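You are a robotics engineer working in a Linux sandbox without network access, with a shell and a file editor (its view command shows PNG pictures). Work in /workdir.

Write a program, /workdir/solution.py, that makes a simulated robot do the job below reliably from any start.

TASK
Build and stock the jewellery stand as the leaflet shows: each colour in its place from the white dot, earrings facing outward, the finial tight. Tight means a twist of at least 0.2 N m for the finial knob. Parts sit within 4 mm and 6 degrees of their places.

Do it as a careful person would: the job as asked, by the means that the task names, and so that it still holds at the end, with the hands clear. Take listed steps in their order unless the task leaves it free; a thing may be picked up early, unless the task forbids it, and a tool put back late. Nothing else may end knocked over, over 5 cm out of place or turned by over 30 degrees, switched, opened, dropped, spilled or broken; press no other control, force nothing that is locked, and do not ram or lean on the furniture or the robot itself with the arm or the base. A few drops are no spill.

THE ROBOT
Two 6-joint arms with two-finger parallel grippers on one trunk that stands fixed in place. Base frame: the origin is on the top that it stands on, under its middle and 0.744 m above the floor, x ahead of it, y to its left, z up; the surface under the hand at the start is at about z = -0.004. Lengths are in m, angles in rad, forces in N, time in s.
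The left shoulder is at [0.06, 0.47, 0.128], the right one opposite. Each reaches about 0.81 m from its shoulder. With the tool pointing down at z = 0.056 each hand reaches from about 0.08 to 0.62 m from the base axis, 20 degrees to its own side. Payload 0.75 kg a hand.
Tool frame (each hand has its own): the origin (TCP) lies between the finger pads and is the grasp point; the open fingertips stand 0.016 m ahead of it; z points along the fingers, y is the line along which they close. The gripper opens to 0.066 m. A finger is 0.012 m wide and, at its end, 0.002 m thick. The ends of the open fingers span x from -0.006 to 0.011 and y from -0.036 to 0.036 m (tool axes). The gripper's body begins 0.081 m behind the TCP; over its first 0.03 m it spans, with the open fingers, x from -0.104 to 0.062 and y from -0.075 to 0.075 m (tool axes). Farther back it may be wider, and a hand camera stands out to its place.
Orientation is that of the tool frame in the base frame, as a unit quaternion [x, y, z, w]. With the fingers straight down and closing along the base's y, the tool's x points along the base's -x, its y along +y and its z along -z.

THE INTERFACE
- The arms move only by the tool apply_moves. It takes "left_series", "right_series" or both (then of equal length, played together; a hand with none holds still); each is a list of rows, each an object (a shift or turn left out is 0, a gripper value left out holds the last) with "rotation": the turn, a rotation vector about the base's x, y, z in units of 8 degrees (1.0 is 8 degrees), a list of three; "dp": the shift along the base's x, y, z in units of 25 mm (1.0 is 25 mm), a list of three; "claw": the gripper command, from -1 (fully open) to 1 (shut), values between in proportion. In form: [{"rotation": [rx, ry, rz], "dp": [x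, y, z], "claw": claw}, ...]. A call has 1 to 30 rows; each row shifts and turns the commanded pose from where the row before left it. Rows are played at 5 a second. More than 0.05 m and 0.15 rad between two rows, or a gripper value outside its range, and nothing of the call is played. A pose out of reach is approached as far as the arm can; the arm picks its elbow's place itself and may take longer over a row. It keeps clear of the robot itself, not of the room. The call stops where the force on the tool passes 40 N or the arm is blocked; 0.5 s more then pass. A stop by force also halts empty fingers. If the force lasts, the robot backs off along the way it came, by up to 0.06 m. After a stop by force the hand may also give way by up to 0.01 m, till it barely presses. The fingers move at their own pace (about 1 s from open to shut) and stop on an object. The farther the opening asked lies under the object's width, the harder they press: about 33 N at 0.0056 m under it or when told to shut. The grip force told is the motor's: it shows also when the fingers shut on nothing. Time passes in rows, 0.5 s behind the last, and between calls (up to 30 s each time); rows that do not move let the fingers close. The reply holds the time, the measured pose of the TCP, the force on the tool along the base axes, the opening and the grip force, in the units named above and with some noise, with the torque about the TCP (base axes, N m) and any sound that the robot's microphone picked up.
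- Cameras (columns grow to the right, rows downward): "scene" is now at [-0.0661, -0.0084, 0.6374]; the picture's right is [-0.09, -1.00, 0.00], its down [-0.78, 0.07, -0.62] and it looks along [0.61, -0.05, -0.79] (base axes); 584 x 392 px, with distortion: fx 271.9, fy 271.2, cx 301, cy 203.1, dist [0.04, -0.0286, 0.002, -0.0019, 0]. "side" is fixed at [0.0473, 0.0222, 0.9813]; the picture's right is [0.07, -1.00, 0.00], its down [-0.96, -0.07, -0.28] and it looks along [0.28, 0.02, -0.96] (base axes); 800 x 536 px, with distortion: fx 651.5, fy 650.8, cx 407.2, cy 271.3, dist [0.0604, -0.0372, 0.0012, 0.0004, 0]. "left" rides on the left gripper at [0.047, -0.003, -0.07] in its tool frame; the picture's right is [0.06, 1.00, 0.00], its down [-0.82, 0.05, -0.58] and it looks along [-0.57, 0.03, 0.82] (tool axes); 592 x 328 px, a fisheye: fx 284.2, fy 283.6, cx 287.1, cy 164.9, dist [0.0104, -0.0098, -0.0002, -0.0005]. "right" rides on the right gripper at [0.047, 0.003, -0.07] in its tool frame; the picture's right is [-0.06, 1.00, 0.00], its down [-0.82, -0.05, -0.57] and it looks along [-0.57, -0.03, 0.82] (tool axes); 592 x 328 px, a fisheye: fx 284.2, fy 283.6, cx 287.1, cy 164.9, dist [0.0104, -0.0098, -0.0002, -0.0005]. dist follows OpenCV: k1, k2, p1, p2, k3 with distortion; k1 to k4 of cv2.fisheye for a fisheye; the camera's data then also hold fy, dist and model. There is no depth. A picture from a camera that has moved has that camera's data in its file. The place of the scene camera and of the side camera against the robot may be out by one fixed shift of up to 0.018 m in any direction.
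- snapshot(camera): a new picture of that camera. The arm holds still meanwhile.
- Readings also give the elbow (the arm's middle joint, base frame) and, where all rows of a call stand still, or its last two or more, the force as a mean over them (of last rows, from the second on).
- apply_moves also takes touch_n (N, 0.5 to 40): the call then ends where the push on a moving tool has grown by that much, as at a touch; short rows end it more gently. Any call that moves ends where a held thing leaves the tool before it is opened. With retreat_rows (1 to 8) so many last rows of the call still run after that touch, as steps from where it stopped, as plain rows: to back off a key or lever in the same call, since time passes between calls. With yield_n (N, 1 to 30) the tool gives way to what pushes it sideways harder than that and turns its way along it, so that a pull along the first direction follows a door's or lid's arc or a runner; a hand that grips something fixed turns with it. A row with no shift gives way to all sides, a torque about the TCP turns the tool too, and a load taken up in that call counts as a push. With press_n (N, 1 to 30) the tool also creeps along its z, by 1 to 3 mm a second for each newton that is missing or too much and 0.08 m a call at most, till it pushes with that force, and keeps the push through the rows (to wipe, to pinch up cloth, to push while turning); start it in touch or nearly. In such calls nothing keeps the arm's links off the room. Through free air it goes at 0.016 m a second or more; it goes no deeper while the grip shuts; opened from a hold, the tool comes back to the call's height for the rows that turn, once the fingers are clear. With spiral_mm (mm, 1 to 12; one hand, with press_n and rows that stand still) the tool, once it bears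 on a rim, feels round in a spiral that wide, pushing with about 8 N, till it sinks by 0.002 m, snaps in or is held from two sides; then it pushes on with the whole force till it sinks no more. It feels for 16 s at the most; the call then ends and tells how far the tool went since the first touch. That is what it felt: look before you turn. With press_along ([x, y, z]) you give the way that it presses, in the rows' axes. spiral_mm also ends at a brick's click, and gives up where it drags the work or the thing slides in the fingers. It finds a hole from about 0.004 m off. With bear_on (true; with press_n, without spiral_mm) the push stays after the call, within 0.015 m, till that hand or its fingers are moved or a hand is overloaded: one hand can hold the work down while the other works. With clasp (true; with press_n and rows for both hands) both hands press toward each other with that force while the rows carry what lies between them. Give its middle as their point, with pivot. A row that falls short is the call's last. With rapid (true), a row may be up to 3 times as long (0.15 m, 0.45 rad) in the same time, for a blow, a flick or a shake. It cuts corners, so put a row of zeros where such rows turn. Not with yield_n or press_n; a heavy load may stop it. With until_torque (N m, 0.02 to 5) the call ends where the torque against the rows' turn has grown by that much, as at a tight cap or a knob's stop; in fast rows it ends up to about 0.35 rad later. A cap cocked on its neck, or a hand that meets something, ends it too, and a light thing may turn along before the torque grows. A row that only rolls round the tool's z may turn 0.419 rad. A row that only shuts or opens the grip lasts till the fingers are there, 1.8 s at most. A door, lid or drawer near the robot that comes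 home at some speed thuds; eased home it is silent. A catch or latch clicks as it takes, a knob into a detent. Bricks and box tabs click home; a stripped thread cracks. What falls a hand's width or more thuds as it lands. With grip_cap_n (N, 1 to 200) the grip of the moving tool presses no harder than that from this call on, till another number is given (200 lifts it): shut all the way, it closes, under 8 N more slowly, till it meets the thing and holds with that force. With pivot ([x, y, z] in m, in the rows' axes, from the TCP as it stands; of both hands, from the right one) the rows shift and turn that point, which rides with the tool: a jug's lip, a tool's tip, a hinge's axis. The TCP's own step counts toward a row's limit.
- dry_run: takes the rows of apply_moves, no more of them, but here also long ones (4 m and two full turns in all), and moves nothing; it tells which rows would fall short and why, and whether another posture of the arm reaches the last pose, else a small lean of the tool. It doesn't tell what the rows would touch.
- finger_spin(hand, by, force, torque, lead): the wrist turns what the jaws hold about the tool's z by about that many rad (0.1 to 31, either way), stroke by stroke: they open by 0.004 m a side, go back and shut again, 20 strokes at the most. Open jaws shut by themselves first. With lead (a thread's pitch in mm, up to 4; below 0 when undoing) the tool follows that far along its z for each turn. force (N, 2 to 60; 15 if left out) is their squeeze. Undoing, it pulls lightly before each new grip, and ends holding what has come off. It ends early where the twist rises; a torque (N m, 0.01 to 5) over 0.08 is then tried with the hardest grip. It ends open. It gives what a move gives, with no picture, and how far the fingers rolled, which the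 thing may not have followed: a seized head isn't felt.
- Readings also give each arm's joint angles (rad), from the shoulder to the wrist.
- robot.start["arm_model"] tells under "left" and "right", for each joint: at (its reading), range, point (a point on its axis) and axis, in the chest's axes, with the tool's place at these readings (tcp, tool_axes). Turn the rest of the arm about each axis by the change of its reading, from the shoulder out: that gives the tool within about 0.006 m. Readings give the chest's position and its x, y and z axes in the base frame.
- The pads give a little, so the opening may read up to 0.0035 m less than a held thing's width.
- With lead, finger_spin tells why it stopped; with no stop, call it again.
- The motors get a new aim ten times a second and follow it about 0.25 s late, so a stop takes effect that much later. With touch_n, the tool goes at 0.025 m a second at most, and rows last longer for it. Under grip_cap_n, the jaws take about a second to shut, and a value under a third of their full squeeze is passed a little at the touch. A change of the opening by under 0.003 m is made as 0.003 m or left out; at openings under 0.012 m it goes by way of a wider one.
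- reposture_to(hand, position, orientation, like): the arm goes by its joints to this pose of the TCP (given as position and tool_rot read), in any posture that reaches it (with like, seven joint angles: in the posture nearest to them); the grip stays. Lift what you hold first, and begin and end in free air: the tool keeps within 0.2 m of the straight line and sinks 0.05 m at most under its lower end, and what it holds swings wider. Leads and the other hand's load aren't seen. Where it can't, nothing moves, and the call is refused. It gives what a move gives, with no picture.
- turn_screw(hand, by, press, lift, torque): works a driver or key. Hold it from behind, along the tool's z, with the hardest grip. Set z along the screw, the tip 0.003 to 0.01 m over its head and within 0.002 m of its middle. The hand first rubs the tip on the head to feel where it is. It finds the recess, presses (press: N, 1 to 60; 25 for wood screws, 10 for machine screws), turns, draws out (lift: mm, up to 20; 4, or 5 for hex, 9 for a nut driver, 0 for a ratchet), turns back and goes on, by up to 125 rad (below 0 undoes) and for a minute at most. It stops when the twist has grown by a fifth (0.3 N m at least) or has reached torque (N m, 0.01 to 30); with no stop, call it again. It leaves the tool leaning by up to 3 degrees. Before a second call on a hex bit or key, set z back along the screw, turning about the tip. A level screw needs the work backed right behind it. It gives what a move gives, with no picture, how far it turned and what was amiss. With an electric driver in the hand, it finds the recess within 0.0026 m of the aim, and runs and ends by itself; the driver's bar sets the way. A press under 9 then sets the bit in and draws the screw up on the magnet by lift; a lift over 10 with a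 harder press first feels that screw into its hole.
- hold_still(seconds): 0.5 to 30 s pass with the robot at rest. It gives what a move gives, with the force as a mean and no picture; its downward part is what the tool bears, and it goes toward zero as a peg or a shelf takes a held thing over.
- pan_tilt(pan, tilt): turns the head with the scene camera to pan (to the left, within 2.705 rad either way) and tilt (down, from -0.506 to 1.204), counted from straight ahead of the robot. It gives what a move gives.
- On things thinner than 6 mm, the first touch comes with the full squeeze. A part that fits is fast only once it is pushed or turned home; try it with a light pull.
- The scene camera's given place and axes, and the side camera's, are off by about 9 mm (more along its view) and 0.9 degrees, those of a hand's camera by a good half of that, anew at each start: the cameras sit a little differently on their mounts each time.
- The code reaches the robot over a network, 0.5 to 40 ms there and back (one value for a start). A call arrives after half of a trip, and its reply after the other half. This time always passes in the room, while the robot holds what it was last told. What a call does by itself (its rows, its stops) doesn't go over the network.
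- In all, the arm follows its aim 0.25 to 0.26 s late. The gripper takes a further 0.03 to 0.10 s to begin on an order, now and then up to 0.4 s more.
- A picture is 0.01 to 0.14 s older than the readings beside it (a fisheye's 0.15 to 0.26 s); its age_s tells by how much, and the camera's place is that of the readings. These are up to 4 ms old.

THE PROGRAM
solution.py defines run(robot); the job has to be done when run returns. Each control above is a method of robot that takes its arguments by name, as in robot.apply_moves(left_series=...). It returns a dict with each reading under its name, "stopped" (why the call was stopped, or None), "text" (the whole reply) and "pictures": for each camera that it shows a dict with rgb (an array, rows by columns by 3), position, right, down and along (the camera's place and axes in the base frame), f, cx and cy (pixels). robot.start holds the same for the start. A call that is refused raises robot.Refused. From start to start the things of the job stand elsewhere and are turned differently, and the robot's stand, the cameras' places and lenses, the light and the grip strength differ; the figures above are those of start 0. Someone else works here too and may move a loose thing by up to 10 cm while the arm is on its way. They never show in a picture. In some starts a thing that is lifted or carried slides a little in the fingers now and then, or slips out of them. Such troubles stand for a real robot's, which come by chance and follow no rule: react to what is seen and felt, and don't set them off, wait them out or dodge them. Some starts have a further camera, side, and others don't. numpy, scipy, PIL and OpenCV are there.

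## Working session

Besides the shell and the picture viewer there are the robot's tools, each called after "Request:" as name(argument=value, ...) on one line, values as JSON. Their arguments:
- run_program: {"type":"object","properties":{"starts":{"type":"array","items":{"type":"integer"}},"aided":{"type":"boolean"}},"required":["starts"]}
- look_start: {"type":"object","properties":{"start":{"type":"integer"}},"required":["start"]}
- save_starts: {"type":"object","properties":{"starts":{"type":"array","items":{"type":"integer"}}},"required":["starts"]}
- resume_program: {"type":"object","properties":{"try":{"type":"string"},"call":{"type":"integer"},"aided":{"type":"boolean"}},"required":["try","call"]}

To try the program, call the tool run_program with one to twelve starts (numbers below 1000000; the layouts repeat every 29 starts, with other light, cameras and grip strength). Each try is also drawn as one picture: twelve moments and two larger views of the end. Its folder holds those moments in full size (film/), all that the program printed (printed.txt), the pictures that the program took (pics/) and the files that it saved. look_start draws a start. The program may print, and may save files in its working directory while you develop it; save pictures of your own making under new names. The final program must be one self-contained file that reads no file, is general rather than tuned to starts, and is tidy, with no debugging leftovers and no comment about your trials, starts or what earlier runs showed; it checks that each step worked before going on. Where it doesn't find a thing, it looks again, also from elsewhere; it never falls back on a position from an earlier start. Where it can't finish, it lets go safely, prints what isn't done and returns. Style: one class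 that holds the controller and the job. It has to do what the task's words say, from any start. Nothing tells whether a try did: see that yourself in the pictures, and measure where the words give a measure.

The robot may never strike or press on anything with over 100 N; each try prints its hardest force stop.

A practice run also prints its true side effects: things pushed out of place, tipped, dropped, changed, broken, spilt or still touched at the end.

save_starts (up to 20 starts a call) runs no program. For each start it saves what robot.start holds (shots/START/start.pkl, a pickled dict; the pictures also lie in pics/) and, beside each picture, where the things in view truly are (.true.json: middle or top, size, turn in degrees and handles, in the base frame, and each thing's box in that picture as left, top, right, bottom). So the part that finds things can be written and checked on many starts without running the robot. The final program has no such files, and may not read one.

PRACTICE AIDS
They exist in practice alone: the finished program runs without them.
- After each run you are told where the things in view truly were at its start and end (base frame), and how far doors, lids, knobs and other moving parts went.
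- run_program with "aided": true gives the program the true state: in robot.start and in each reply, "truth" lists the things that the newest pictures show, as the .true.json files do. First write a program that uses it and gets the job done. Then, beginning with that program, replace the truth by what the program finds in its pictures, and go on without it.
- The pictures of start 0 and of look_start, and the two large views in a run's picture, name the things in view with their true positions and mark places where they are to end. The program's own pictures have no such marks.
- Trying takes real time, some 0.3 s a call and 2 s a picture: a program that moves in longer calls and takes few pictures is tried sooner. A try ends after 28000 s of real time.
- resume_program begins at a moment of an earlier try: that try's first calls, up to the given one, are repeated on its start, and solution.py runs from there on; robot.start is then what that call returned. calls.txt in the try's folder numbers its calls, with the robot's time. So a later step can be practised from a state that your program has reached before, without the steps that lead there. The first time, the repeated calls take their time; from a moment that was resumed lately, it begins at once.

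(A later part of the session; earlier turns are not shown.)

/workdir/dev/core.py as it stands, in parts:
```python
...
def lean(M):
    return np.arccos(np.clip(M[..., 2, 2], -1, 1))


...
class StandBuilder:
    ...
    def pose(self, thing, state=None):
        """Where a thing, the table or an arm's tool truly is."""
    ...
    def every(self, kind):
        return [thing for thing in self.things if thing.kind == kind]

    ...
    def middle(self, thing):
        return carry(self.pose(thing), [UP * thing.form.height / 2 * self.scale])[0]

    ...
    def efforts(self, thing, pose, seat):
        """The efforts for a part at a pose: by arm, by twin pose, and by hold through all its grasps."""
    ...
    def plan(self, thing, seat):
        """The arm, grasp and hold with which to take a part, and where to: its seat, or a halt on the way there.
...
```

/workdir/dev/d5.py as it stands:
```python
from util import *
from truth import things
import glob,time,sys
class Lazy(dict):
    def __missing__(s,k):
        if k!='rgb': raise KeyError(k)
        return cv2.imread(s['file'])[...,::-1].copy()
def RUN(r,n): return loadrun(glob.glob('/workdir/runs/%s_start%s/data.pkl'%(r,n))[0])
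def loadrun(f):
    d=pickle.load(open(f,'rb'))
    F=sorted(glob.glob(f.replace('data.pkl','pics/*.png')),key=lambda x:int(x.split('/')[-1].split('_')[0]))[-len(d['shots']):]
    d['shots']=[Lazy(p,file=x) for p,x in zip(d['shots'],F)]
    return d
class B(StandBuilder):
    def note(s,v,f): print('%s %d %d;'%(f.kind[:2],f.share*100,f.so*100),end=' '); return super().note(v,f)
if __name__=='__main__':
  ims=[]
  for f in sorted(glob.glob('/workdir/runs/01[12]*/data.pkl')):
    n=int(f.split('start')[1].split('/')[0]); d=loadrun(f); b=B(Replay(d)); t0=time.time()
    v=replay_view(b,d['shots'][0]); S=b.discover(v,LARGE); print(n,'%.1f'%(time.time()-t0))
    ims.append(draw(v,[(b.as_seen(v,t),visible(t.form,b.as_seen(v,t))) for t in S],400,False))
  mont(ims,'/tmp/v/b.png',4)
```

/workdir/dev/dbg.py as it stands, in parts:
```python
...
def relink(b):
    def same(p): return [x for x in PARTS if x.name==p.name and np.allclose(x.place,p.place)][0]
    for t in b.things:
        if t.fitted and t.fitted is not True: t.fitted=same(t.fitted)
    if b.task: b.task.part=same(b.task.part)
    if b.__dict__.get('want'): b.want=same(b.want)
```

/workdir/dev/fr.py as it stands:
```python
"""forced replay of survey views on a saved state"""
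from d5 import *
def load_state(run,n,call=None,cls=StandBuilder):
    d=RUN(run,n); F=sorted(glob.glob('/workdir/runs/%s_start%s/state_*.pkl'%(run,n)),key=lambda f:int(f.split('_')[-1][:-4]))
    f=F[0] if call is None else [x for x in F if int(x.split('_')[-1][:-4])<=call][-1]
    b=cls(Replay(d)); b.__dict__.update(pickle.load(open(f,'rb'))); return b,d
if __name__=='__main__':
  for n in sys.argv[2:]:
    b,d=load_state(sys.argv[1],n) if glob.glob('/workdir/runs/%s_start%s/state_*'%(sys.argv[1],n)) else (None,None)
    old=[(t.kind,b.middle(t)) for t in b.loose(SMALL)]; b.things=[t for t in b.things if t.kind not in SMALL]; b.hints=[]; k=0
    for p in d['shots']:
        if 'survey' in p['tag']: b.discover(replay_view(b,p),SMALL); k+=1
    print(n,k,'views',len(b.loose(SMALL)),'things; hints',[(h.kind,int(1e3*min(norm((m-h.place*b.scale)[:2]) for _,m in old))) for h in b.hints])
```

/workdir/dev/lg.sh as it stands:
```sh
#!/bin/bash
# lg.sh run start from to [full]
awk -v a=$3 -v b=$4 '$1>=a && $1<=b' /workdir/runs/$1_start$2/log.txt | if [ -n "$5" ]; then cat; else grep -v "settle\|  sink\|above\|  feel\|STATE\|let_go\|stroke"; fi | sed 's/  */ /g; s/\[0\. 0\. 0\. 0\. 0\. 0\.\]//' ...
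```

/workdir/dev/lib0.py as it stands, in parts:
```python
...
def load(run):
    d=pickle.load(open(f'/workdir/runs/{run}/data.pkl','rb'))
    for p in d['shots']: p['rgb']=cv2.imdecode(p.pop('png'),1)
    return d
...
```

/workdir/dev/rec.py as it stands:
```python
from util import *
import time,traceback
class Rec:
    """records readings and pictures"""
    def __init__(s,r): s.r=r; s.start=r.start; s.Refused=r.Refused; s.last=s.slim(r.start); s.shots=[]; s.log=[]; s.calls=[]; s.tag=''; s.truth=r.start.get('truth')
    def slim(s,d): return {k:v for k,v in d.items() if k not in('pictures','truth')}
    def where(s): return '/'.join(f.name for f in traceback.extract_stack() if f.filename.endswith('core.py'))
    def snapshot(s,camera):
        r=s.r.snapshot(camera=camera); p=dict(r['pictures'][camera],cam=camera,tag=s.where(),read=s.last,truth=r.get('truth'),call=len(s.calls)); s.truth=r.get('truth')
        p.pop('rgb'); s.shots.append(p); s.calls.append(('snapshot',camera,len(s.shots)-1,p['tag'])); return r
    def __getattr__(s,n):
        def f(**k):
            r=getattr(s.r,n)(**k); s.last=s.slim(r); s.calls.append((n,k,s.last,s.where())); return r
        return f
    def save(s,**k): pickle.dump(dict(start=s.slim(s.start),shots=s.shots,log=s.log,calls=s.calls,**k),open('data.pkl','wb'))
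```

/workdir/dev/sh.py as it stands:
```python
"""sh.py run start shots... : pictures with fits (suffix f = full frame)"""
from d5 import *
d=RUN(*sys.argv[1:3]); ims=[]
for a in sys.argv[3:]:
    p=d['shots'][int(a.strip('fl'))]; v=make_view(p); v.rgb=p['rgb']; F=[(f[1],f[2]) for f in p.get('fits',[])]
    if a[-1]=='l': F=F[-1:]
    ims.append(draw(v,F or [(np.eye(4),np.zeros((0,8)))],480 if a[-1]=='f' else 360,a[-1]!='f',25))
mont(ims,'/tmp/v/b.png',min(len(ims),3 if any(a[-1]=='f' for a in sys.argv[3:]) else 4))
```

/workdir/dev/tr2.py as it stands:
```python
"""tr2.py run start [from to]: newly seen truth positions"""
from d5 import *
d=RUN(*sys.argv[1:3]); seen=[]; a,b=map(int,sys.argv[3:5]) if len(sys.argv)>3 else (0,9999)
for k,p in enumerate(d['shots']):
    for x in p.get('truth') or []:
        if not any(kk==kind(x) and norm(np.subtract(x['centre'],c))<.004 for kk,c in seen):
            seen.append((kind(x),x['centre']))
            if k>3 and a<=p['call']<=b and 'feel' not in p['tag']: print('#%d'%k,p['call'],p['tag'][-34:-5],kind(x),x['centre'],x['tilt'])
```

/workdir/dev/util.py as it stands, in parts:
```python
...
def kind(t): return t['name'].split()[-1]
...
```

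```bash
cd /workdir/dev; for a in "115 262 345" "30 120 200" "60 235 300" "61 142 190"; do set -- $a; echo == $a; ./lg.sh 037 $1 $2 $3 full | sed 's/ t[0-9]* / /; s/ o2.[0-9]//; s/ tilt.*//' | awk '{ if ($2=="settle") {last=$0; n++} else { if (last!="") print last, "x" n; last=""; n=0; if ($2!="feel") print } }' | head -48; done
```

```text
== 115 262 345
262 fingers 2.7 27.7
263 above [-0.4 -0.2 -0.5] F [ 0. -0. -4.] 
264 INSERT 0.015
265 see card 0.69/0.70 len194 sur0.9 [-0.1 0.5 -0. 0.5 0.2 -0.1] #82
265 see base 0.89/0.89 len477 sur0.7 [-0.2 0.1 -0.2 0. -0. 0.1] #82
268 see base 0.79/0.80 len485 sur1.0 [ 0.1 0.2 -0.2 0. -0. 0. ] #83
270 settle [-0.5 0.3 1.8] F [-3. 7. -2.] rel [-0.6 0.3 20.7] x2
271 sink [ 0. -0.3 1.4] F [-1. 1. 1.] rel [-0.5 -0.1 19.1]
272 sink [-0.2 -0.3 2. ] F [-1. 1. 2.] rel [-0.8 0. 18.1]
273 sink [ 0.4 -0.3 1.6] F [ 1. -2. 2.] rel [ 0. -0.1 16.7]
274 sink [ 0.2 -0.1 2.3] F [ 0. -2. 2.] rel [-0.2 0.1 16. ]
275 sink [ 0.7 -0.1 2.5] F [ 0. -0. 2.] rel [ 0.3 0.2 15.5]
278 settle [ 0.3 0.1 -0.6] F [ 3. -8. 0.] rel [ 0.3 0.2 18.3] x2
279 sink [0.2 0.5 1.3] F [ 0. -1. 2.] rel [ 0.6 0.8 16.6]
280 sink [0.1 0.2 2.6] F [-0. 1. 2.] rel [ 0.5 0.4 16.2]
281 sink [ 0.1 -0. 2.6] F [-0. -0. 2.] rel [ 0.5 0.1 15.8]
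283 settle [ 0.5 0.3 -2.8] F [ 3. -9. 0.] rel [ 0.1 0.9 16.1] x1
284 sink [0.6 0.5 1.4] F [-0. 1. 1.] rel [ 0.8 1.3 14.5]
285 sink [0. 0.2 2.1] F [-1. 3. 1.] rel [ 0.1 1. 13.6]
286 sink [0.1 0.1 2.6] F [ 1. -1. 2.] rel [ 0.2 0.9 13.2]
287 sink [0.1 0.1 3. ] F [ 1. -1. 2.] rel [ 0.2 0.9 13.2]
290 settle [-0.2 -0.4 2.9] F [-2. 4. -2.] rel [-0.2 -1.1 21.8] x2
291 sink [ 0. -0.1 0.6] F [ 0. -0. 1.] rel [-0.3 -1.4 19.4]
292 sink [0.2 0.6 0.7] F [ 1. -2. 2.] rel [ 0.2 -0.5 17.1]
293 sink [ 0.1 -1.3 2.9] F [ 0. -2. 2.] rel [-0.1 -3.1 17. ]
294 sink [-0.5 0.1 2.6] F [-0. -1. 2.] rel [-0.9 -1.2 16.6]
298 settle [-0.2 -0. -1.2] F [-0. -0. -3.] rel [ 0.2 1. 17.7] x3
299 sink [-0.1 0. -0.2] F [ 1. -4. 2.] rel [ 0.2 0.9 14.5]
300 sink [-0.1 -0.7 2.3] F [ 2. -3. 2.] rel [ 0.3 -0.2 13.8]
301 sink [-0.2 -0.4 2.6] F [ 1. -2. 2.] rel [ 0.2 0.2 13.4]
305 see card 0.69/0.71 len198 sur0.6 [-0.2 -0. -0.1 -0. 0.1 -0.1] #84
305 see base 0.87/0.88 len533 sur0.9 [-0.2 -0.1 0. 0. 0. 0. ] #84
308 see base 0.75/0.75 len497 sur0.5 [-0. -0. -0. 0. -0. 0.] #85
310 settle [0.5 0.5 0.7] F [ 1. -3. 2.] rel [-0.5 0.1 19.6] x2
311 sink [-0.1 0.3 0.5] F [ 1. -3. 2.] rel [-0.6 0.4 17.1]
312 sink [0.1 0.1 1.7] F [ 1. -2. 2.] rel [-0.3 -0.1 15.8]
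313 sink [ 0.3 -0.4 0.7] F [ 1. -2. 2.] rel [ 0.1 -0.9 13.5]
314 sink [ 0.2 -0.2 3. ] F [-3. 8. -1.] rel [-0.1 -0.6 13.5]
315 sink [-0.1 -0.4 3. ] F [-2. 5. -0.] rel [-0.4 -0.8 13.5]
318 settle [0.2 0.2 3.1] F [-3. 8. -2.] rel [ 1.3 -1. 22. ] x2
319 sink [0.4 0.2 0.5] F [ 1. -2. 2.] rel [ 1.8 -0.9 19.5]
320 sink [ 0.3 -0.2 1.9] F [ 0. -1. 2.] rel [ 1.7 -1.2 18.4]
321 sink [ 0.2 -0.5 1.4] F [ 1. -1. 2.] rel [ 1.7 -1.6 16.8]
322 sink [0.3 0.1 1. ] F [ 1. -2. 2.] rel [ 1.8 -1. 14.8]
323 sink [ 0.3 -0.3 2.2] F [ 1. -1. 2.] rel [ 1.8 -1.4 14. ]
324 sink [ 0.5 -0.8 3. ] F [ 1. -0. 4.] rel [ 2.1 -2.1 14. ]
325 sink [ 0.5 -0.8 3. ] F [ 0. -2. 4.] rel [ 2.1 -2.1 14. ]
327 settle [-0.2 -0. -2.7] F [ 3. -8. -0.] rel [-0.5 1.6 16.2] x1
== 30 120 200
120 INSERT 0.015
121 see card 0.72/0.77 len256 sur0.8 [ 0.1 0.3 0.1 0.4 -0.1 0.1] #52
121 see base 0.83/0.84 len889 sur1.0 [-0.3 0.1 -0.8 -0.1 0.1 0.1] #52
124 see base 0.84/0.84 len815 sur0.7 [ 0.1 0.1 -0. -0. 0. 0. ] #53
125 settle [-0. 0.1 -0.7] F [ 1. -4. 2.] rel [-0. -0. 18.3] x1
126 sink [0.4 0.1 1. ] F [-1. 2. 0.] rel [ 0.6 0. 16.3]
127 sink [0. 0.1 2.1] F [-0. 0. 1.] rel [ 0.1 0.1 15.4]
128 sink [0. 0.1 2.9] F [-0. -0. 2.] rel [ 0.1 0.1 15.3]
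129 sink [0. 0.1 3. ] F [-0. -0. 2.] rel [ 0.1 0.1 15.3]
131 settle [ 0.3 -0.3 -0. ] F [ 3. -8. 1.] rel [ 0.4 -0.4 19. ] x1
132 sink [ 0.3 -0.1 1.6] F [-1. 2. 1.] rel [ 0.9 -0.6 17.6]
133 sink [ 0. -0.1 3. ] F [-0. 0. 2.] rel [ 0.4 -0.6 17.6]
134 sink [-0. -0.3 2.3] F [-1. 1. 1.] rel [ 0.4 -0.8 16.9]
136 settle [-0.1 0.5 -1.3] F [ 3. -8. 0.] rel [-0.5 1. 17.7] x1
137 sink [-0.9 1.2 -0.5] F [ 1. -1. 1.] rel [-1.5 2.4 14.2]
138 sink [-0.7 0.7 2.9] F [-1. 3. 1.] rel [-1.3 1.7 14.1]
139 sink [-0.5 0.7 2.3] F [-1. 4. 0.] rel [-1. 1.8 13.4]
141 settle [-0.4 -0. 1.6] F [ 1. -4. 2.] rel [-0.4 -0.9 20.6] x1
142 sink [-0.3 0.3 -0.5] F [ 1. -2. 2.] rel [-0.6 -0.6 17.1]
143 sink [-0.2 0. 1.6] F [ 1. -2. 2.] rel [-0.5 -1.1 15.7]
144 sink [ 0. -0.4 2.9] F [-3. 7. -1.] rel [-0.2 -1.6 15.6]
145 sink [-0. -0.1 2.2] F [-1. 3. 0.] rel [-0.3 -1.2 14.8]
147 settle [ 0.3 -0. 0.2] F [ 2. -7. -0.] rel [ 0.9 0.7 19.2] x1
148 sink [-0.1 0.5 -0.6] F [ 1. -3. 2.] rel [ 0.9 1.2 15.6]
149 sink [ 0.2 -0.5 2.5] F [ 1. -2. 2.] rel [ 1.3 -0.3 15.1]
150 sink [ 0. -0.1 2.4] F [ 1. -3. 2.] rel [ 1. 0.2 14.5]
154 see card 0.67/0.72 len249 sur1.2 [-0.2 -0.3 -0. -0.3 0.1 0.1] #54
154 see base 0.83/0.84 len894 sur0.6 [ 0.1 0.1 0. -0. -0. 0. ] #54
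157 see base 0.81/0.81 len834 sur0.6 [-0.1 -0.1 -0.1 -0. 0. 0. ] #55
158 settle [-0. 0.1 3. ] F [ 1. -1. 2.] rel [-1. -0.2 22. ] x1
159 sink [ 0.1 -0.2 1.9] F [-0. -1. 2.] rel [-0.9 -0.4 20.9]
160 sink [-0.1 0.2 -0.4] F [ 0. -0. 1.] rel [-1.2 -0.1 17.5]
161 sink [ 0. -0.3 2.8] F [ 0. -1. 2.] rel [-1. -0.8 17.3]
162 sink [ 0. -0.1 1.6] F [-0. 1. 2.] rel [-1.1 -0.4 15.9]
163 sink [ 0.3 -1. 2.7] F [ 0. -1. 2.] rel [-0.7 -1.6 15.6]
164 sink [ 0. -0.5 1.7] F [ 1. -2. 2.] rel [-1.1 -0.9 14.3]
165 sink [-0.1 -0.6 2.6] F [ 0. -1. 2.] rel [-1.1 -1. 13.9]
166 sink [ 0.7 -0.2 2.3] F [ 1. -3. 4.] rel [-0.3 -0.7 13.2]
168 settle [0.5 0.5 1.3] F [-0. 0. 1.] rel [ 1.3 -0.2 20.3] x1
169 sink [ 0.2 -0.4 1.9] F [ 1. -1. 2.] rel [ 1.5 -0.6 19.2]
170 sink [ 0.3 -0.4 -0.1] F [ 1. -3. 2.] rel [ 1.7 -0.9 16.1]
171 sink [ 0.3 -0.5 2.3] F [ 1. -1. 2.] rel [ 1.7 -1. 15.4]
172 sink [ 0.5 -1. 1.6] F [ 1. -2. 2.] rel [ 1.9 -1.5 14. ]
173 sink [ 0.1 -1.2 1.3] F [ 0. -1. 2.] rel [ 1.5 -1.7 12.3]
174 sink [ 0.2 -1.1 1. ] F [-0. -0. 2.] rel [ 1.6 -1.7 10.3]
175 sink [ 0.1 -0.5 -1.3] F [ 0. -0. 2.] rel [ 1.7 -2.1 6. ]
176 sink [ 0.4 -0.6 1.4] F [ 1. -4. 2.] rel [ 2.1 -2.5 4.4]
177 sink [ 0. -0.6 1.2] F [ 0. -1. 2.] rel [ 1.8 -2.4 2.6]
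== 60 235 300
235 see base 0.78/0.78 len571 sur0.7 [ 0.1 0. 0. -0. -0. 0. ] #72
236 settle [ 0.5 0.5 -1. ] F [ 1. -1. 2.] rel [ 0.5 0.7 17.3] x1
237 sink [ 0.3 -0.6 2. ] F [ 0. -1. 2.] rel [ 0.9 -0.2 16.3]
238 sink [ 0.5 -0.7 1.5] F [ 1. -1. 2.] rel [ 1.1 -0.4 14.8]
239 sink [-0.1 -0.1 1.1] F [ 1. -1. 2.] rel [ 0.5 0.3 12.9]
240 sink [ 0.1 -1.1 2.4] F [-4. 6. 2.] rel [ 0.6 -0.8 12.3]
241 sink [-0.2 -1.8 2.7] F [-0. -3. 8.] rel [ 0.4 -1.7 11.9]
244 settle [-0.6 -0.1 -2.9] F [ 3. -6. -1.] rel [-1. 0.2 15.4] x2
245 sink [0.1 1.5 0.2] F [ 1. -2. 2.] rel [-0.7 2. 12.6]
246 sink [-0.3 0.4 2.5] F [-2. 4. 1.] rel [-1.2 0.6 12.1]
247 sink [ 0.1 -0.4 1.8] F [ 0. -1. 2.] rel [-0.7 -0.6 10.9]
248 sink [ 0.1 -0.3 2.9] F [-2. 4. 0.] rel [-0.7 -0.5 10.8]
249 sink [ 0.1 -0.3 3. ] F [-1. 4. 1.] rel [-0.7 -0.5 10.8]
252 settle [0. 0. 0.7] F [-0. 1. -3.] rel [-0.4 0.6 19. ] x2
253 sink [0.5 0.7 0.6] F [ 1. -2. 1.] rel [ 0.3 1.3 16.6]
254 sink [-0.5 0.3 1.4] F [ 1. -2. 2.] rel [-1. 0.6 15. ]
255 sink [-0. -0.9 3.7] F [-3. 6. -0.] rel [-0.3 -0.8 15.7]
256 sink [-0.2 1.1 0.9] F [-2. 4. -0.] rel [-0.6 1.8 13.6]
257 sink [-0.1 -0.1 1.8] F [ 1. -1. 2.] rel [-0.3 0.2 12.3]
258 sink [-0. -0.2 2.9] F [-2. 5. 0.] rel [-0.2 0.1 12.3]
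259 sink [ 0.5 -1. 2.7] F [ 0. -1. 2.] rel [ 0.4 -1. 12. ]
263 settle [-0.5 -0.1 2.3] F [ 0. -0. 2.] rel [-0.3 -1.1 20.6] x3
264 sink [-0. -0. 1.] F [ 0. -1. 2.] rel [-0.3 -1.1 18.5]
265 sink [ 0.2 -0.2 0.9] F [ 0. -1. 2.] rel [-0.1 -1.3 16.5]
266 sink [ 0.1 -0.1 1. ] F [ 0. -1. 2.] rel [-0.2 -1.3 14.5]
267 sink [ 0.2 -0.6 1.1] F [ 0. -1. 2.] rel [-0.1 -1.8 12.6]
268 sink [ 0.3 -0.9 2.1] F [-0. -1. 4.] rel [-0.1 -2.2 11.7]
269 sink [ 0.3 -2. 2.7] F [ 0. -3. 9.] rel [-0. -3.6 11.4]
273 settle [ 0.3 -0.7 -2.2] F [ 3. -7. -0.] rel [ 0.6 0.2 16. ] x3
274 sink [-0.1 -0. -0.5] F [ 1. -3. 3.] rel [ 0.7 -0.1 12.5]
275 sink [-0.1 -0.5 3. ] F [-2. 1. 2.] rel [ 0.6 -0.7 12.5]
276 sink [-0.1 -0.5 3. ] F [-1. 1. 2.] rel [ 0.7 -0.8 12.5]
280 see card 0.82/0.85 len248 sur1.5 [ 0.1 -0.3 0.1 -0.2 0. 0.2] #73
280 see base 0.83/0.84 len631 sur1.0 [-0.3 -0. -0.1 -0. 0. 0. ] #73
283 see base 0.81/0.82 len567 sur0.8 [ 0.1 0.1 0.1 -0. -0. 0. ] #74
284 settle [ 0.4 -0.4 2.7] F [ 0. -1. 2.] rel [-0.6 -0.7 21. ] x1
285 sink [0. 0.2 1.1] F [ 0. -1. 2.] rel [-0.6 -0.5 19.1]
286 sink [ 0.2 -0.5 1.5] F [ 0. -1. 2.] rel [-0.4 -1.3 17.6]
287 sink [ 0.2 -0.1 1.2] F [ 1. -1. 2.] rel [-0.4 -1. 15.8]
288 sink [ 0.4 -0.1 1.5] F [ 0. -1. 2.] rel [-0.1 -1. 14.3]
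289 sink [0.2 0.4 1.3] F [ 1. -1. 2.] rel [-0.4 -0.5 12.6]
290 sink [ 0.1 -0. 1.6] F [ 1. -0. 2.] rel [-0.5 -0.8 11.2]
291 sink [0.1 0.2 1. ] F [ 0. -1. 2.] rel [-0.5 -0.7 9.2]
292 sink [-0.1 0. 1.5] F [ 0. -1. 2.] rel [-0.6 -0.7 7.7]
293 sink [ 0.1 -0. 1.2] F [ 0. -1. 2.] rel [-0.3 -0.7 5.9]
294 sink [-0. -0. 1.4] F [ 0. -1. 2.] rel [-0.5 -0.7 4.3]
295 sink [ 0.2 -0.3 1.5] F [ 0. -1. 2.] rel [-0.3 -1. 2.8]
296 sink [-0.2 -0.3 1.1] F [ 0. -0. 2.] rel [-0.6 -1. 0.9]
== 61 142 190
143 settle [ 0.7 -0.1 0.5] F [ 3. -2. -1.] o15.4  x2
144 see card 0.75 len307 sur0.9 [-0.1 -0.1 0.1 -0. 0.1 0. ] #50
145 fingers 2.7 23.5
146 above [-0.2 -0.2 0.7] F [ 1. 0. -4.] 
147 INSERT 0.015
148 see card 0.85/0.88 len262 sur1.5 [ 0.2 -0.5 0.2 -0.6 -0.7 0.2] #51
148 see base 0.83/0.83 len863 sur0.6 [ 0.2 -0.2 -0.1 -0. -0. 0. ] #51
151 see base 0.86/0.87 len776 sur1.0 [-0.1 -0. -0.2 -0. 0. 0. ] #52
153 settle [ 0. -0.7 2.8] F [-4. 5. -0.] rel [ 0.3 -1. 21.3] x2
154 sink [ 0. 0.2 -0. ] F [-2. 2. 0.] rel [ 0.4 -0.9 18.3]
155 sink [ 0. -0.1 1.9] F [-0. 1. 2.] rel [ 0.4 -1.1 17.2]
156 sink [0.4 0. 2.3] F [ 1. -1. 2.] rel [ 0.8 -1.1 16.5]
157 sink [ 0.4 -0.3 1.5] F [0. 0. 2.] rel [ 0.8 -1.4 15. ]
158 sink [ 0.1 -0.1 1.9] F [ 1. -1. 2.] rel [ 0.5 -1.3 13.9]
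159 sink [ 0.3 -0.4 2.7] F [ 0. -1. 2.] rel [ 0.8 -1.7 13.6]
160 sink [ 0.2 -0.3 1.8] F [ 0. -1. 2.] rel [ 0.6 -1.5 12.4]
161 sink [ 0.4 -0.5 3. ] F [ 1. -0. 3.] rel [ 0.9 -1.7 12.4]
162 sink [ 0.4 -0.5 3. ] F [-0. 1. 2.] rel [ 0.9 -1.7 12.4]
165 settle [-0.2 0.1 -0.9] F [ 4. -6. -1.] rel [-0.5 0. 17.6] x2
166 sink [-0.5 0.9 -1.2] F [-0. 1. 0.] rel [-1.1 1. 13.4]
167 sink [ 0.9 -0.6 2.4] F [ 1. -1. 2.] rel [ 0.8 -1. 12.8]
168 sink [-0. 0.1 1.9] F [-3. 4. -0.] rel [-0.6 -0.1 11.7]
169 sink [ 0.3 -0.2 2. ] F [-1. 1. 2.] rel [-0.1 -0.3 10.7]
170 sink [ 0.4 -0.3 2.6] F [ 1. -1. 2.] rel [ 0. -0.5 10.3]
171 sink [-0. -0.1 3. ] F [ 0. -0. 2.] rel [ 0. -0.6 10.3]
172 sink [-0.5 -0.1 -0.6] F [ 1. -2. 2.] rel [-0.5 -0.7 6.7]
173 sink [-0.4 0.1 2.1] F [-1. 1. 1.] rel [-0.3 -0.5 5.8]
174 sink [-0.1 0.2 2.5] F [-0. 1. 2.] rel [ 0. -0.2 5.3]
175 sink [-0. 0.4 2.3] F [ 1. -1. 2.] rel [ 0. -0.1 4.6]
177 settle [0.5 0.2 0. ] F [ 4. -5. 0.] rel [ 0.1 0.6 18.5] x1
178 sink [-0.5 0.2 -0.2] F [ 0. -0. 2.] rel [-0.4 0.7 15.4]
179 sink [-0.1 0.3 1.7] F [-0. 0. 1.] rel [ 0.1 0.8 14.1]
180 sink [-0.2 -0.1 2.9] F [-2. 3. 0.] rel [ 0. 0.2 14. ]
181 sink [ 0.5 -0.7 2.9] F [-0. -1. 1.] rel [ 0.9 -0.7 13.8]
183 settle [-0.3 0.4 1.6] F [-3. 3. -1.] rel [-0.1 -0.6 20.1] x1
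184 sink [-0.6 1. -0.7] F [ 1. -1. 2.] rel [-0.9 0.5 16.5]
185 sink [0.3 0.2 2.4] F [ 1. -1. 2.] rel [ 0.4 -0.6 15.8]
186 sink [0.4 0.1 1.4] F [ 0. -0. 2.] rel [ 0.4 -0.6 14.2]
187 sink [-0.1 0.6 0.3] F [ 1. -1. 2.] rel [-0.2 0. 11.5]
188 sink [0.2 0.1 1.5] F [-1. 1. 1.] rel [ 0.2 -0.5 10. ]
189 sink [-0.6 0.2 0.4] F [-1. 1. 0.] rel [-0.4 -0.3 7.4]
190 sink [0.1 0.1 1.9] F [-0. 0. 2.] rel [ 0.3 -0.4 6.3]
```

```bash
cd /workdir/dev; python - <<'E'
import pickle,numpy as np,re
rows=pickle.load(open('/tmp/q1.pkl','rb'))
for k in 'card post tier cone ring sign finial'.split():
    R=[r for r in rows if r['kind']==k]; S=np.array([float(r['fit'].split('/')[0]) for r in R]); print(k,len(R),np.percentile(S,[0,5,15,30,50,100]).round(2))
for r in rows:
    if float(r['fit'].split('/')[0])<.6 or 'MOVED' in r['fit']: print(r['run'],r['call'],r['kind'],r['tilt'],r['op'],'pecks',r['peck'],r['end'][0],re.sub(' +',' ',r['fit']))
E
./lg.sh 037 30 330 520; python sh.py 037 30 96f 98f 100f
```

```text
card 111 [0.27 0.59 0.66 0.72 0.77 0.93]
post 18 [0.   0.37 0.55 0.59 0.69 0.8 ]
tier 17 [0.28 0.32 0.51 0.7  0.73 0.79]
cone 50 [0.53 0.59 0.64 0.69 0.74 0.86]
ring 51 [0.34 0.54 0.59 0.64 0.67 0.93]
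sign 16 [0.72 0.76 0.82 0.84 0.86 0.93]
finial 14 [0.46 0.51 0.61 0.66 0.7  0.81]
023_start34 403 cone 10.0 13.8 pecks 1 f 0.53/0.56 len200 sur0.9 [-0.2 0.4 -0.1 0.3 0.4 0. ] #112
023_start34 441 ring -0.0 22.1 pecks 1 f 0.54/0.58 len449 sur0.8 [ 0.1 0.1 -0.4 0. 0.2 0. ] #119
023_start34 462 ring -0.0 22.4 pecks 1 f 0.34/0.59 len469 sur3.9 MOVED [ 2.3 0.1 -2.3 -0.2 1.3 -0. ] #126
023_start34 492 ring 10.0 22.1 pecks 1 f 0.59/0.53 len454 sur3.5 [ 0.2 1.8 0.4 0.4 -0. 0. ] #133
023_start34 536 ring -20.0 22.1 pecks 1 f 0.49/0.54 len415 sur0.9 [-0.1 -0.2 0.3 -0.6 0.2 -0. ] #145
023_start37 426 ring -0.0 22.4 pecks 1 f 0.59/0.65 len451 sur0.7 MOVED [-0.3 0.7 -1.5 1.6 0.2 -0. ] #120
023_start37 595 finial 10.0 25.9 pecks 5 f 0.68/0.79 len209 sur1.2 MOVED [-4.1 -0.2 -1.2 0. 8.7 -0.1] #162
023_start49 129 card -0.0 2.5 pecks 7 f 0.57/0.61 len191 sur0.8 [-0.2 -0. 0. -0.1 0.4 -0.4] #58
023_start49 489 post 20.0 10.4 pecks 1 f 0.58/0.58 len230 sur0.9 [ 1.5 -1.2 0. -0.3 -0.5 0. ] #108
023_start49 523 tier -0.0 23.4 pecks 1 f 0.41/0.72 len662 sur3.9 MOVED [-0.3 0.1 -4.2 -0. 0.5 0.4] #115
023_start56 187 card -0.0 2.7 pecks 1 f 0.65/0.71 len211 sur1.2 MOVED [-0.5 0. 1.2 0. 0. 0.4] #59
023_start56 656 ring 20.0 22.4 pecks 1 f 0.59/0.64 len451 sur1.1 [ 0.3 -0.3 0.3 0.2 0.3 0. ] #138
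023_start56 778 ring -0.0 22.4 pecks 1 f 0.58/0.59 len537 sur1.2 [-0.2 0. 0.1 1.1 0.7 -0. ] #166
026_start60 23 card -80.0 27.9 pecks 25 T 0.27/0.55 len248 sur2.5 MOVED [ 1. 12.9 4.6 8.8 -0.8 0.1] #13
029_start62 152 card -60.0 2.6 pecks 25 T 0.50/0.28 len201 sur3.3 [-0.5 0.6 -0.1 0.2 -0.1 -0.4] #68
029_start63 395 card -10.0 4.9 pecks 1 f 0.66/0.77 len455 sur4.2 MOVED [-5.6 2.8 3.4 1.9 6.7 -0.9] #138
029_start64 178 card -0.0 2.6 pecks 25 T 0.52/0.59 len212 sur1.2 MOVED [ 11.9 0.2 -1.4 0.5 -10. -1. ] #73
029_start64 1030 card -10.0 5.0 pecks 1 f 0.57/0.83 len253 sur2.6 MOVED [ 6.1 1.9 4.9 1.4 -4.8 -0.2] #207
031_start61 244 post 110.0 14.6 pecks 1 f 0.56/0.65 len493 sur2.4 MOVED [21.6 -0.8 2. -0.3 -6.9 0.2] #98
031_start61 568 finial 20.0 24.9 pecks 1 f 0.46/0.71 len238 sur1.5 MOVED [-0.4 0.3 -2.9 1.3 0.7 -0. ] #190
031_start62 169 post 40.0 10.9 pecks 2 f 0.66/0.76 len274 sur2.5 MOVED [ 1.3 -1.6 -2.1 -0.6 -0.1 -0.2] #70
031_start63 154 post 60.0 11.0 pecks 1 f 0.53/0.65 len345 sur3.5 MOVED [ 0.1 -1.1 -3.1 -0.4 0.3 0.1] #66
033_start72 326 card -0.0 2.5 pecks 1 f 0.71/0.82 len242 sur0.6 MOVED [-0.1 -0.1 -0.3 0. 0.2 0. ] #131
033_start72 436 card -0.0 2.5 pecks 25 T 0.62/0.69 len265 sur1.2 MOVED [ 0.9 0.3 -0.8 0.2 -2.6 -0.7] #156
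037_start110 326 tier -10.0 23.4 pecks 1 f 0.33/0.76 len701 sur3.6 MOVED [ 0. 1.3 -6.7 1.2 -0.2 -0.1] #91
037_start110 556 ring -0.0 21.3 pecks 1 f 0.62/0.72 len458 sur1.7 MOVED [-0.7 0.9 -3.5 1.5 0.8 -0. ] #154
037_start110 617 ring -30.0 21.0 pecks 1 f 0.65/0.71 len396 sur1.2 MOVED [ 3. -1.5 -1.7 -1.5 -2.6 -0. ] #168
037_start114 392 cone 30.0 13.5 pecks 1 f 0.63/0.72 len146 sur0.8 MOVED [ 0.6 -0.1 1.3 -0.1 -0.9 -0. ] #107
037_start114 421 cone 30.0 13.9 pecks 1 f 0.64/0.75 len168 sur1.4 MOVED [-0.2 0.4 -0.1 1. -0.3 0. ] #114
037_start115 410 post 20.0 15.1 pecks 1 f 0.00/0.80 len346 sur6.0 MOVED [ 0.5 21.4 2.2 7.2 -0.2 -0.1] #93
037_start115 565 cone -0.0 13.8 pecks 1 f 0.59/0.71 len218 sur2.1 MOVED [-0.1 0.6 0.1 2.2 -0.1 0.1] #128
037_start115 591 ring -0.0 22.1 pecks 1 f 0.54/0.58 len401 sur0.7 [-0. 0.3 -0.1 -0.1 0. -0. ] #135
037_start115 736 finial 10.0 25.7 pecks 2 f 0.61/0.69 len189 sur0.6 MOVED [-2.6 0.6 3.2 3.1 11.3 -0.1] #170
037_start30 334 post 20.0 10.9 pecks 15 T 0.57/0.57 len272 sur2.2 [-7.1 -0.3 0.2 -0.2 2.2 0. ] #96
037_start30 592 tier -0.0 24.8 pecks 1 f 0.28/0.75 len778 sur2.8 MOVED [-2.7 0.2 -6.6 0. 2.3 0.3] #119
037_start30 627 cone -20.0 13.6 pecks 1 f 0.68/0.76 len243 sur1.8 MOVED [ 0.8 0.2 -0.4 -0.8 -1.9 0. ] #126
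037_start30 658 cone 10.0 13.6 pecks 1 f 0.58/0.56 len202 sur1.0 [ 0.4 -0.3 -0.2 -0.3 -0. -0. ] #134
037_start30 802 ring -0.0 22.4 pecks 1 f 0.60/0.68 len445 sur1.1 MOVED [ 1.6 0.8 -1. 1.7 -2.9 0. ] #175
037_start30 830 ring -0.0 22.4 pecks 1 f 0.53/0.64 len413 sur0.5 MOVED [-0.7 1.9 -2.2 2.9 0.7 -0. ] #182
037_start32 292 post 10.0 10.5 pecks 1 f 0.44/0.65 len419 sur0.8 MOVED [ 1.6 -0.4 -11.6 -0.2 -0.9 0.2] #82
037_start60 302 card -30.0 4.4 pecks 12 f 0.48/0.61 len433 sur2.9 MOVED [-9.7 3.6 -0.3 2.5 8.2 -1. ] #80
037_start61 462 cone 10.0 13.4 pecks 1 f 0.60/0.74 len195 sur1.8 MOVED [-0.8 0.4 -0.2 0.4 2. 0. ] #114
037_start61 671 finial 20.0 24.9 pecks 1 f 0.53/0.67 len223 sur1.4 MOVED [ 0.2 -0.2 2.4 -0.3 0.1 0. ] #163
331 t631 see card 0.86 len198 sur1.1 [ 0.2 -0.1 0. 1.7 -0.4 -0.2] #91
334 t638 see post 0.62/0.62 len526 sur0.3 [-0. 0.1 -0. -0. -0. -0.2] #92
334 t638 PICK post None right tilt 20 w12 h170
336 t644 see post 0.69/0.69 len364 sur1.3 [-0.8 -0.1 0.2 0.1 -0. -0.2] #93
338 t646 see post 0.67/0.67 len436 sur0.6 [-0.1 0.2 -0.1 0. -0. 0.2] #94
340 t648 see post 0.71 len507 sur0.9 [-0. 0.1 -0.2 -0. -0. 0.1] #95
341 t649 fingers 10.9 33.1
344 t660 INSERT 0.018000000000000002
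345 t660 see post 0.57/0.57 len272 sur2.2 [-7.1 -0.3 0.2 -0.2 2.2 0. ] #96
345 t660 see base 0.76/0.75 len615 sur1.4 [-0.1 1.7 0.3 0. 0. -0.1] #96
348 t664 see base 0.78/0.78 len645 sur0.5 [-0.1 0.1 -0.1 -0. 0. -0. ] #97
381 t710 see post 0.54/0.53 len242 sur1.0 [ 0.2 -0. -0.2 0. 0. 0. ] #98
381 t710 see base 0.79/0.79 len610 sur0.5 [-0.1 -0.1 0. -0. 0. 0. ] #98
384 t713 see base 0.78/0.79 len639 sur0.7 [-0.1 0.1 -0. -0. 0. -0. ] #99
413 t753 see post 0.48/0.49 len220 sur1.6 [-3.3 -0.2 0. -0.1 1.1 -0. ] #100
413 t753 see base 0.79/0.80 len612 sur0.9 [-0.3 -0. 0.2 -0. 0. 0. ] #100
416 t756 see base 0.78/0.78 len625 sur0.9 [ 0.2 -0. -0.2 0. -0. 0. ] #101
450 t805 TROUBLE post it does not go in
454 t819 see base 0.84/0.86 len827 sur1.7 [-0.6 -0.5 -0.4 -0.1 0. -0. ] #102
457 t835 INSERT 0.018000000000000002
458 t835 see post 0.45/0.47 len211 sur1.1 [-1.6 0.3 0. 0.1 0.6 -0. ] #103
458 t835 see base 0.78/0.78 len593 sur0.3 [-0.2 -0.1 0.2 -0. 0. 0. ] #103
461 t838 see base 0.80/0.79 len620 sur0.7 [ 0.1 0. -0.3 0. -0. 0. ] #104
490 t880 see post 0.49/0.61 len182 sur2.1 MOVED [-8.1 -0. -3.1 -0. 3.4 0.1] #105
490 t880 see base 0.80/0.79 len591 sur0.4 [-0.2 -0.1 0. -0. 0. 0. ] #105
493 t883 see base 0.81/0.81 len557 sur0.4 [-0.1 0. 0.1 -0. 0. -0. ] #106
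```

View /tmp/v/b.png

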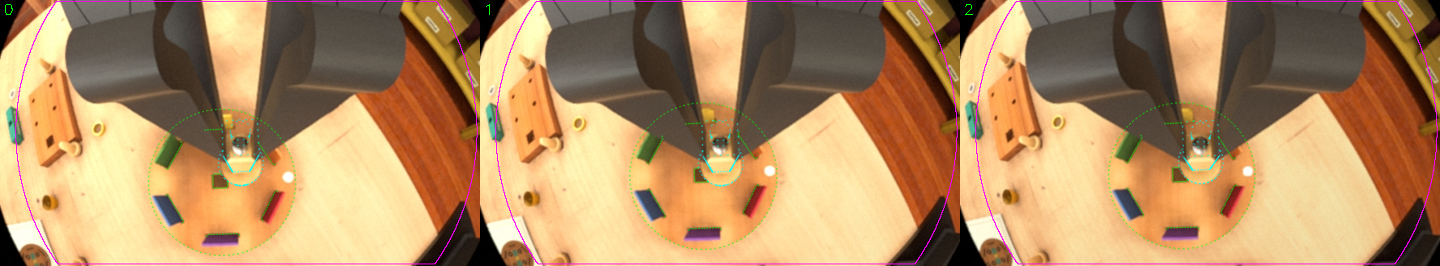

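```bash
cd /workdir/dev; python tr2.py 037 97 | head -20; python - <<'E'
from fr import *
b,d=load_state('037',97,360)
for t in b.things: print(t.kind,t.colour,b.middle(t).round(3)*1e3,'lean %.0f'%(lean(b.pose(t))/DEG), b.pose(t)[:3,2])
for x in d['shots'][0]['truth']:
    if kind(x) in('cone','base'): print(x['name'],x['centre'],x['tilt'])
print([(k,p['tag'][-30:]) for k,p in enumerate(d['shots'])][-4:], len(d['shots']))
E
python sh.py 037 97 0f 103f 104f
```

```text
#53 139 persist/fit_next/bring/insert card [0.407, 0.071, 0.031] 1
#74 227 persist/fit_next/bring/insert card [0.342, 0.042, 0.031] 3
#81 254 persist/fit_next/bring/insert card [0.285, 0.084, 0.031] 4
#88 282 persist/fit_next/bring/insert card [0.295, 0.153, 0.031] 2
#95 308 persist/fit_next/bring/insert post [0.35, 0.112, 0.095] 0
#102 342 persist/fit_next/bring/insert tier [0.35, 0.113, 0.128] 0
trunk None [ 0.  0. 27.] lean 0 [0. 0. 1.]
neck None [-35.   0. 174.] lean 11 [-0.19  0.    0.98]
pedestal None [ 60. 470.  71.] lean 0 [0. 0. 1.]
pedestal None [  60. -470.   71.] lean 0 [0. 0. 1.]
leaflet None [636. 183. 133.] lean 27 [ 0.45 -0.01  0.89]
base None [350. 114.   6.] lean 0 [-0.  0.  1.]
rack None [304. 398.   3.] lean 0 [-0.  0.  1.]
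block None [ 450. -111.    5.] lean 0 [0. 0. 1.]
tier None [349. 114. 129.] lean 0 [-0.  0.  1.]
sign None [507.  49.   6.] lean 0 [-0. -0.  1.]
post None [349. 114.  97.] lean 0 [0. 0. 1.]
cone None [247. -32.  18.] lean 0 [-0.  0.  1.]
finial None [203.  43.   9.] lean 0 [-0. -0.  1.]
ring yellow [314. -18.  -2.] lean 0 [-0. -0.  1.]
ring red [ 312. -112.   -2.] lean 0 [0. 0. 1.]
cone None [410.  24.   4.] lean 102 [ 0.79  0.58 -0.22]
cone None [392.  15.   3.] lean 102 [-0.94 -0.26 -0.21]
ring white [596. -89.  -2.] lean 0 [-0. -0.  1.]
cone None [ 333. -314.   18.] lean 0 [ 0. -0.  1.]
cone None [ 313. -264.   18.] lean 0 [ 0. -0.  1.]
ring teal [ 512. -241.   -2.] lean 0 [0. 0. 1.]
card yellow [341.  44.  33.] lean 2 [-0.01 -0.04  1.  ]
card blue [414. 142.  32.] lean 1 [ 0.01 -0.01  1.  ]
card purple [358. 185.  32.] lean 2 [0.   0.04 1.  ]
card red [294. 155.  32.] lean 2 [ 0.01 -0.02  1.  ]
card orange [285.  85.  32.] lean 3 [-0.02 -0.04  1.  ]
card green [407.  73.  33.] lean 1 [ 0.01 -0.01  1.  ]
jewellery stand base [0.35, 0.113, 0.005] 0
ring cone [0.247, -0.035, 0.017] 0
ring cone [0.312, -0.267, 0.017] 0
ring cone [0.333, -0.317, 0.017] 0
ring cone [0.411, 0.022, 0.002] 102
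[(107, 't/is_there/survey/look_at/snap'), (108, 't/is_there/survey/look_at/snap'), (109, 't/is_there/survey/look_at/snap'), (110, 't/is_there/survey/look_at/snap')] 111
```

View /tmp/v/b.png

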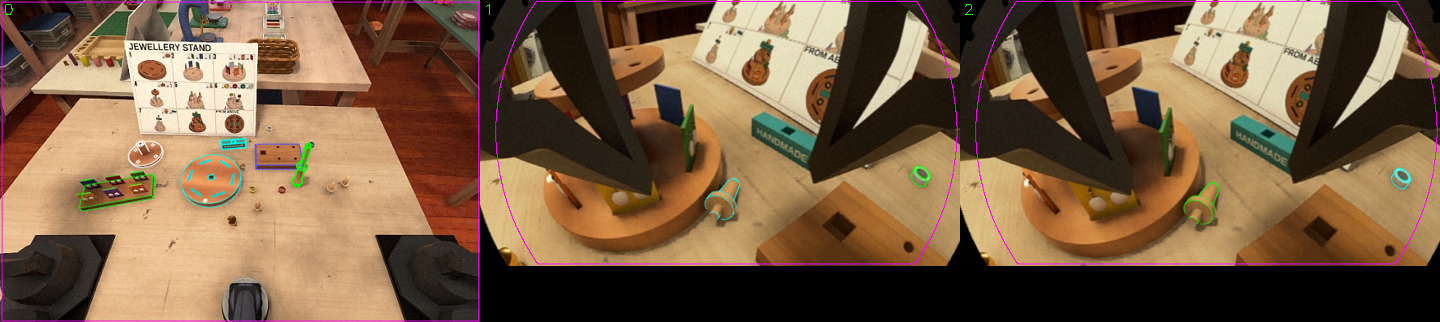

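```bash
cd /workdir/dev; python - <<'E'
from fr import *
from dbg import relink
b,d=load_state('037',97,360); relink(b)
C=b.every('cone'); print([round(c.evidence,1) for c in C], [c is b.task.thing for c in C])
b.things=[t for t in b.things if t is not C[2]]
t=C[1]; here=b.efforts(t,b.pose(t),None); print(here.min(1).round(1))
a,g,h,tg=b.plan(t,b.task.seat); print(a.name,g.height,np.arccos(-h[2,2])/DEG,tg is b.task.seat)
E
./lg.sh 037 110 436 475; ./lg.sh 037 30 686 725; python tr2.py 037 110 400 500
```

```text
[np.float64(21.1), np.float64(8.5), np.float64(3.5), np.float64(16.4), np.float64(14.6)] [False, True, False, False, False]
[[inf inf inf inf inf inf inf inf inf inf inf inf inf inf inf inf inf inf inf inf inf inf inf inf inf inf inf inf inf inf inf inf inf]
 [inf inf inf inf inf inf inf inf inf inf inf inf inf inf inf inf inf inf inf inf inf inf inf inf inf inf inf inf inf inf inf inf inf]]
437 t833 see cone 0.76 len220 sur1.1 [ 0.3 0.6 0.2 -0. 0.1 0.1] #114
439 t838 PICK cone None left tilt -10 w15 h29
443 t852 see cone 0.08/0.29 len259 sur1.3 BAD  #116
444 t854 TROUBLE cone it is not where it was seen
450 t864 FORGET cone None [ 0.16 -0.11 0.02]
450 t864 TROUBLE cone it cannot be found
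452 t867 PICK cone None left tilt -60 w15 h29
454 t877 see cone 0.66/0.67 len330 sur0.8 [ 0.1 -0.4 0.3 -0.4 0.3 -0.1] #121
456 t879 see cone 0.62/0.61 len384 sur0.5 [ 0.1 0. 0.1 -0. -0.1 -0. ] #122
459 t883 see cone 0.49 len467 sur0.7 [-0. -0.1 0. 0. -0.1 0. ] #123
460 t884 fingers 13.0 32.4
463 t898 INSERT 0.01
464 t898 see cone 0.71/0.77 len347 sur1.6 [-0.6 -0.2 0.4 0.1 -0.4 -0. ] #124
464 t898 see base 0.00/0.00 len0 sur0.0 BAD  #124
464 t898 see tier 0.80/0.80 len371 sur0.7 [-0.6 0. -0.2 -0. 0. 0. ] #124
464 t898 see post 0.00 len0 sur0.0 BAD  #124
467 t902 see base 0.00/0.00 len0 sur0.0 BAD  #125
467 t902 see tier 0.65/0.65 len446 sur1.3 [-0.2 -0. -0.2 -0. -0.1 0.1] #125
467 t902 see post 0.70 len101 sur0.6 [-0. -0. 0.1 0. 0. -0. ] #125
475 t913 fingers 27.0 0.0
687 t1228 see cone 0.61/0.61 len239 sur0.6 [ 0.2 0.2 0.1 -0.1 0. 0. ] #138
689 t1230 see cone 0.60/0.59 len281 sur0.6 [ 0.1 0. 0.2 -0.1 0. -0. ] #139
692 t1233 see cone 0.56 len350 sur0.5 [-0.1 0. 0. -0. 0. 0. ] #140
693 t1234 fingers 13.3 33.2
694 t1237 TROUBLE cone no free way for the right arm
697 t1247 see base 0.75/0.75 len423 sur0.7 [-0.2 -0. -0.4 -0. 0. 0.2] #141
698 t1252 TROUBLE cone no free way for the right arm
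701 t1259 see base 0.77/0.76 len417 sur0.5 [-0.1 0. -0.2 -0. 0. 0.1] #142
702 t1264 TROUBLE cone no free way for the right arm
705 t1272 see base 0.75/0.76 len427 sur0.4 [ 0.1 0. 0. 0. -0. 0. ] #143
708 t1288 INSERT 0.01
709 t1288 see cone 0.61/0.67 len197 sur0.6 [ 0. 0.4 -0. 0.4 -0.2 -0. ] #144
709 t1288 see base 0.86/0.89 len172 sur0.5 [-0.3 0.2 -0.2 0. 0. -0. ] #144
709 t1288 see tier 0.60/0.65 len569 sur0.9 [-0. -0.3 -0.3 0.1 0. 0. ] #144
709 t1288 see post 0.67 len178 sur1.2 [ 0.1 -0. -0.1 0. -0. 0. ] #144
712 t1291 see base 0.92/0.92 len149 sur0.3 [-0.1 -0. 0.1 -0. 0. -0. ] #145
712 t1291 see tier 0.62/0.67 len573 sur0.8 [-0.1 0. -0.1 -0. 0. -0.1] #145
712 t1291 see post 0.70 len190 sur0.7 [-0.1 -0.1 -0.1 -0. 0. -0. ] #145
719 t1301 fingers 27.5 0.0
721 t1304 see cone 0.64 len202 sur0.4 [0.2 0. 0.1 0. 0.1 0. ] #146
725 t1317 see cone 0.74 len212 sur1.0 [-0.7 0.3 0.6 -0.1 -0.1 0. ] #147
#107 409 persist/fit_next/bring/insert cone [0.234, 0.072, 0.121] 0
#114 436 persist/fit_next/bring/insert cone [0.313, 0.042, 0.121] 0
#116 442 ersist/fit_next/pick/approach cone [0.181, -0.136, 0.002] 103
#126 476 persist/fit_next/bring/insert cone [0.289, 0.095, 0.121] 0Traceback (most recent call last):
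  File "<stdin>", line 7, in <module>
  File "/workdir/dev/core.py", line 1446, in plan
    raise Unfinished("neither hand can bring it there")
core.Unfinished: neither hand can bring it there
```

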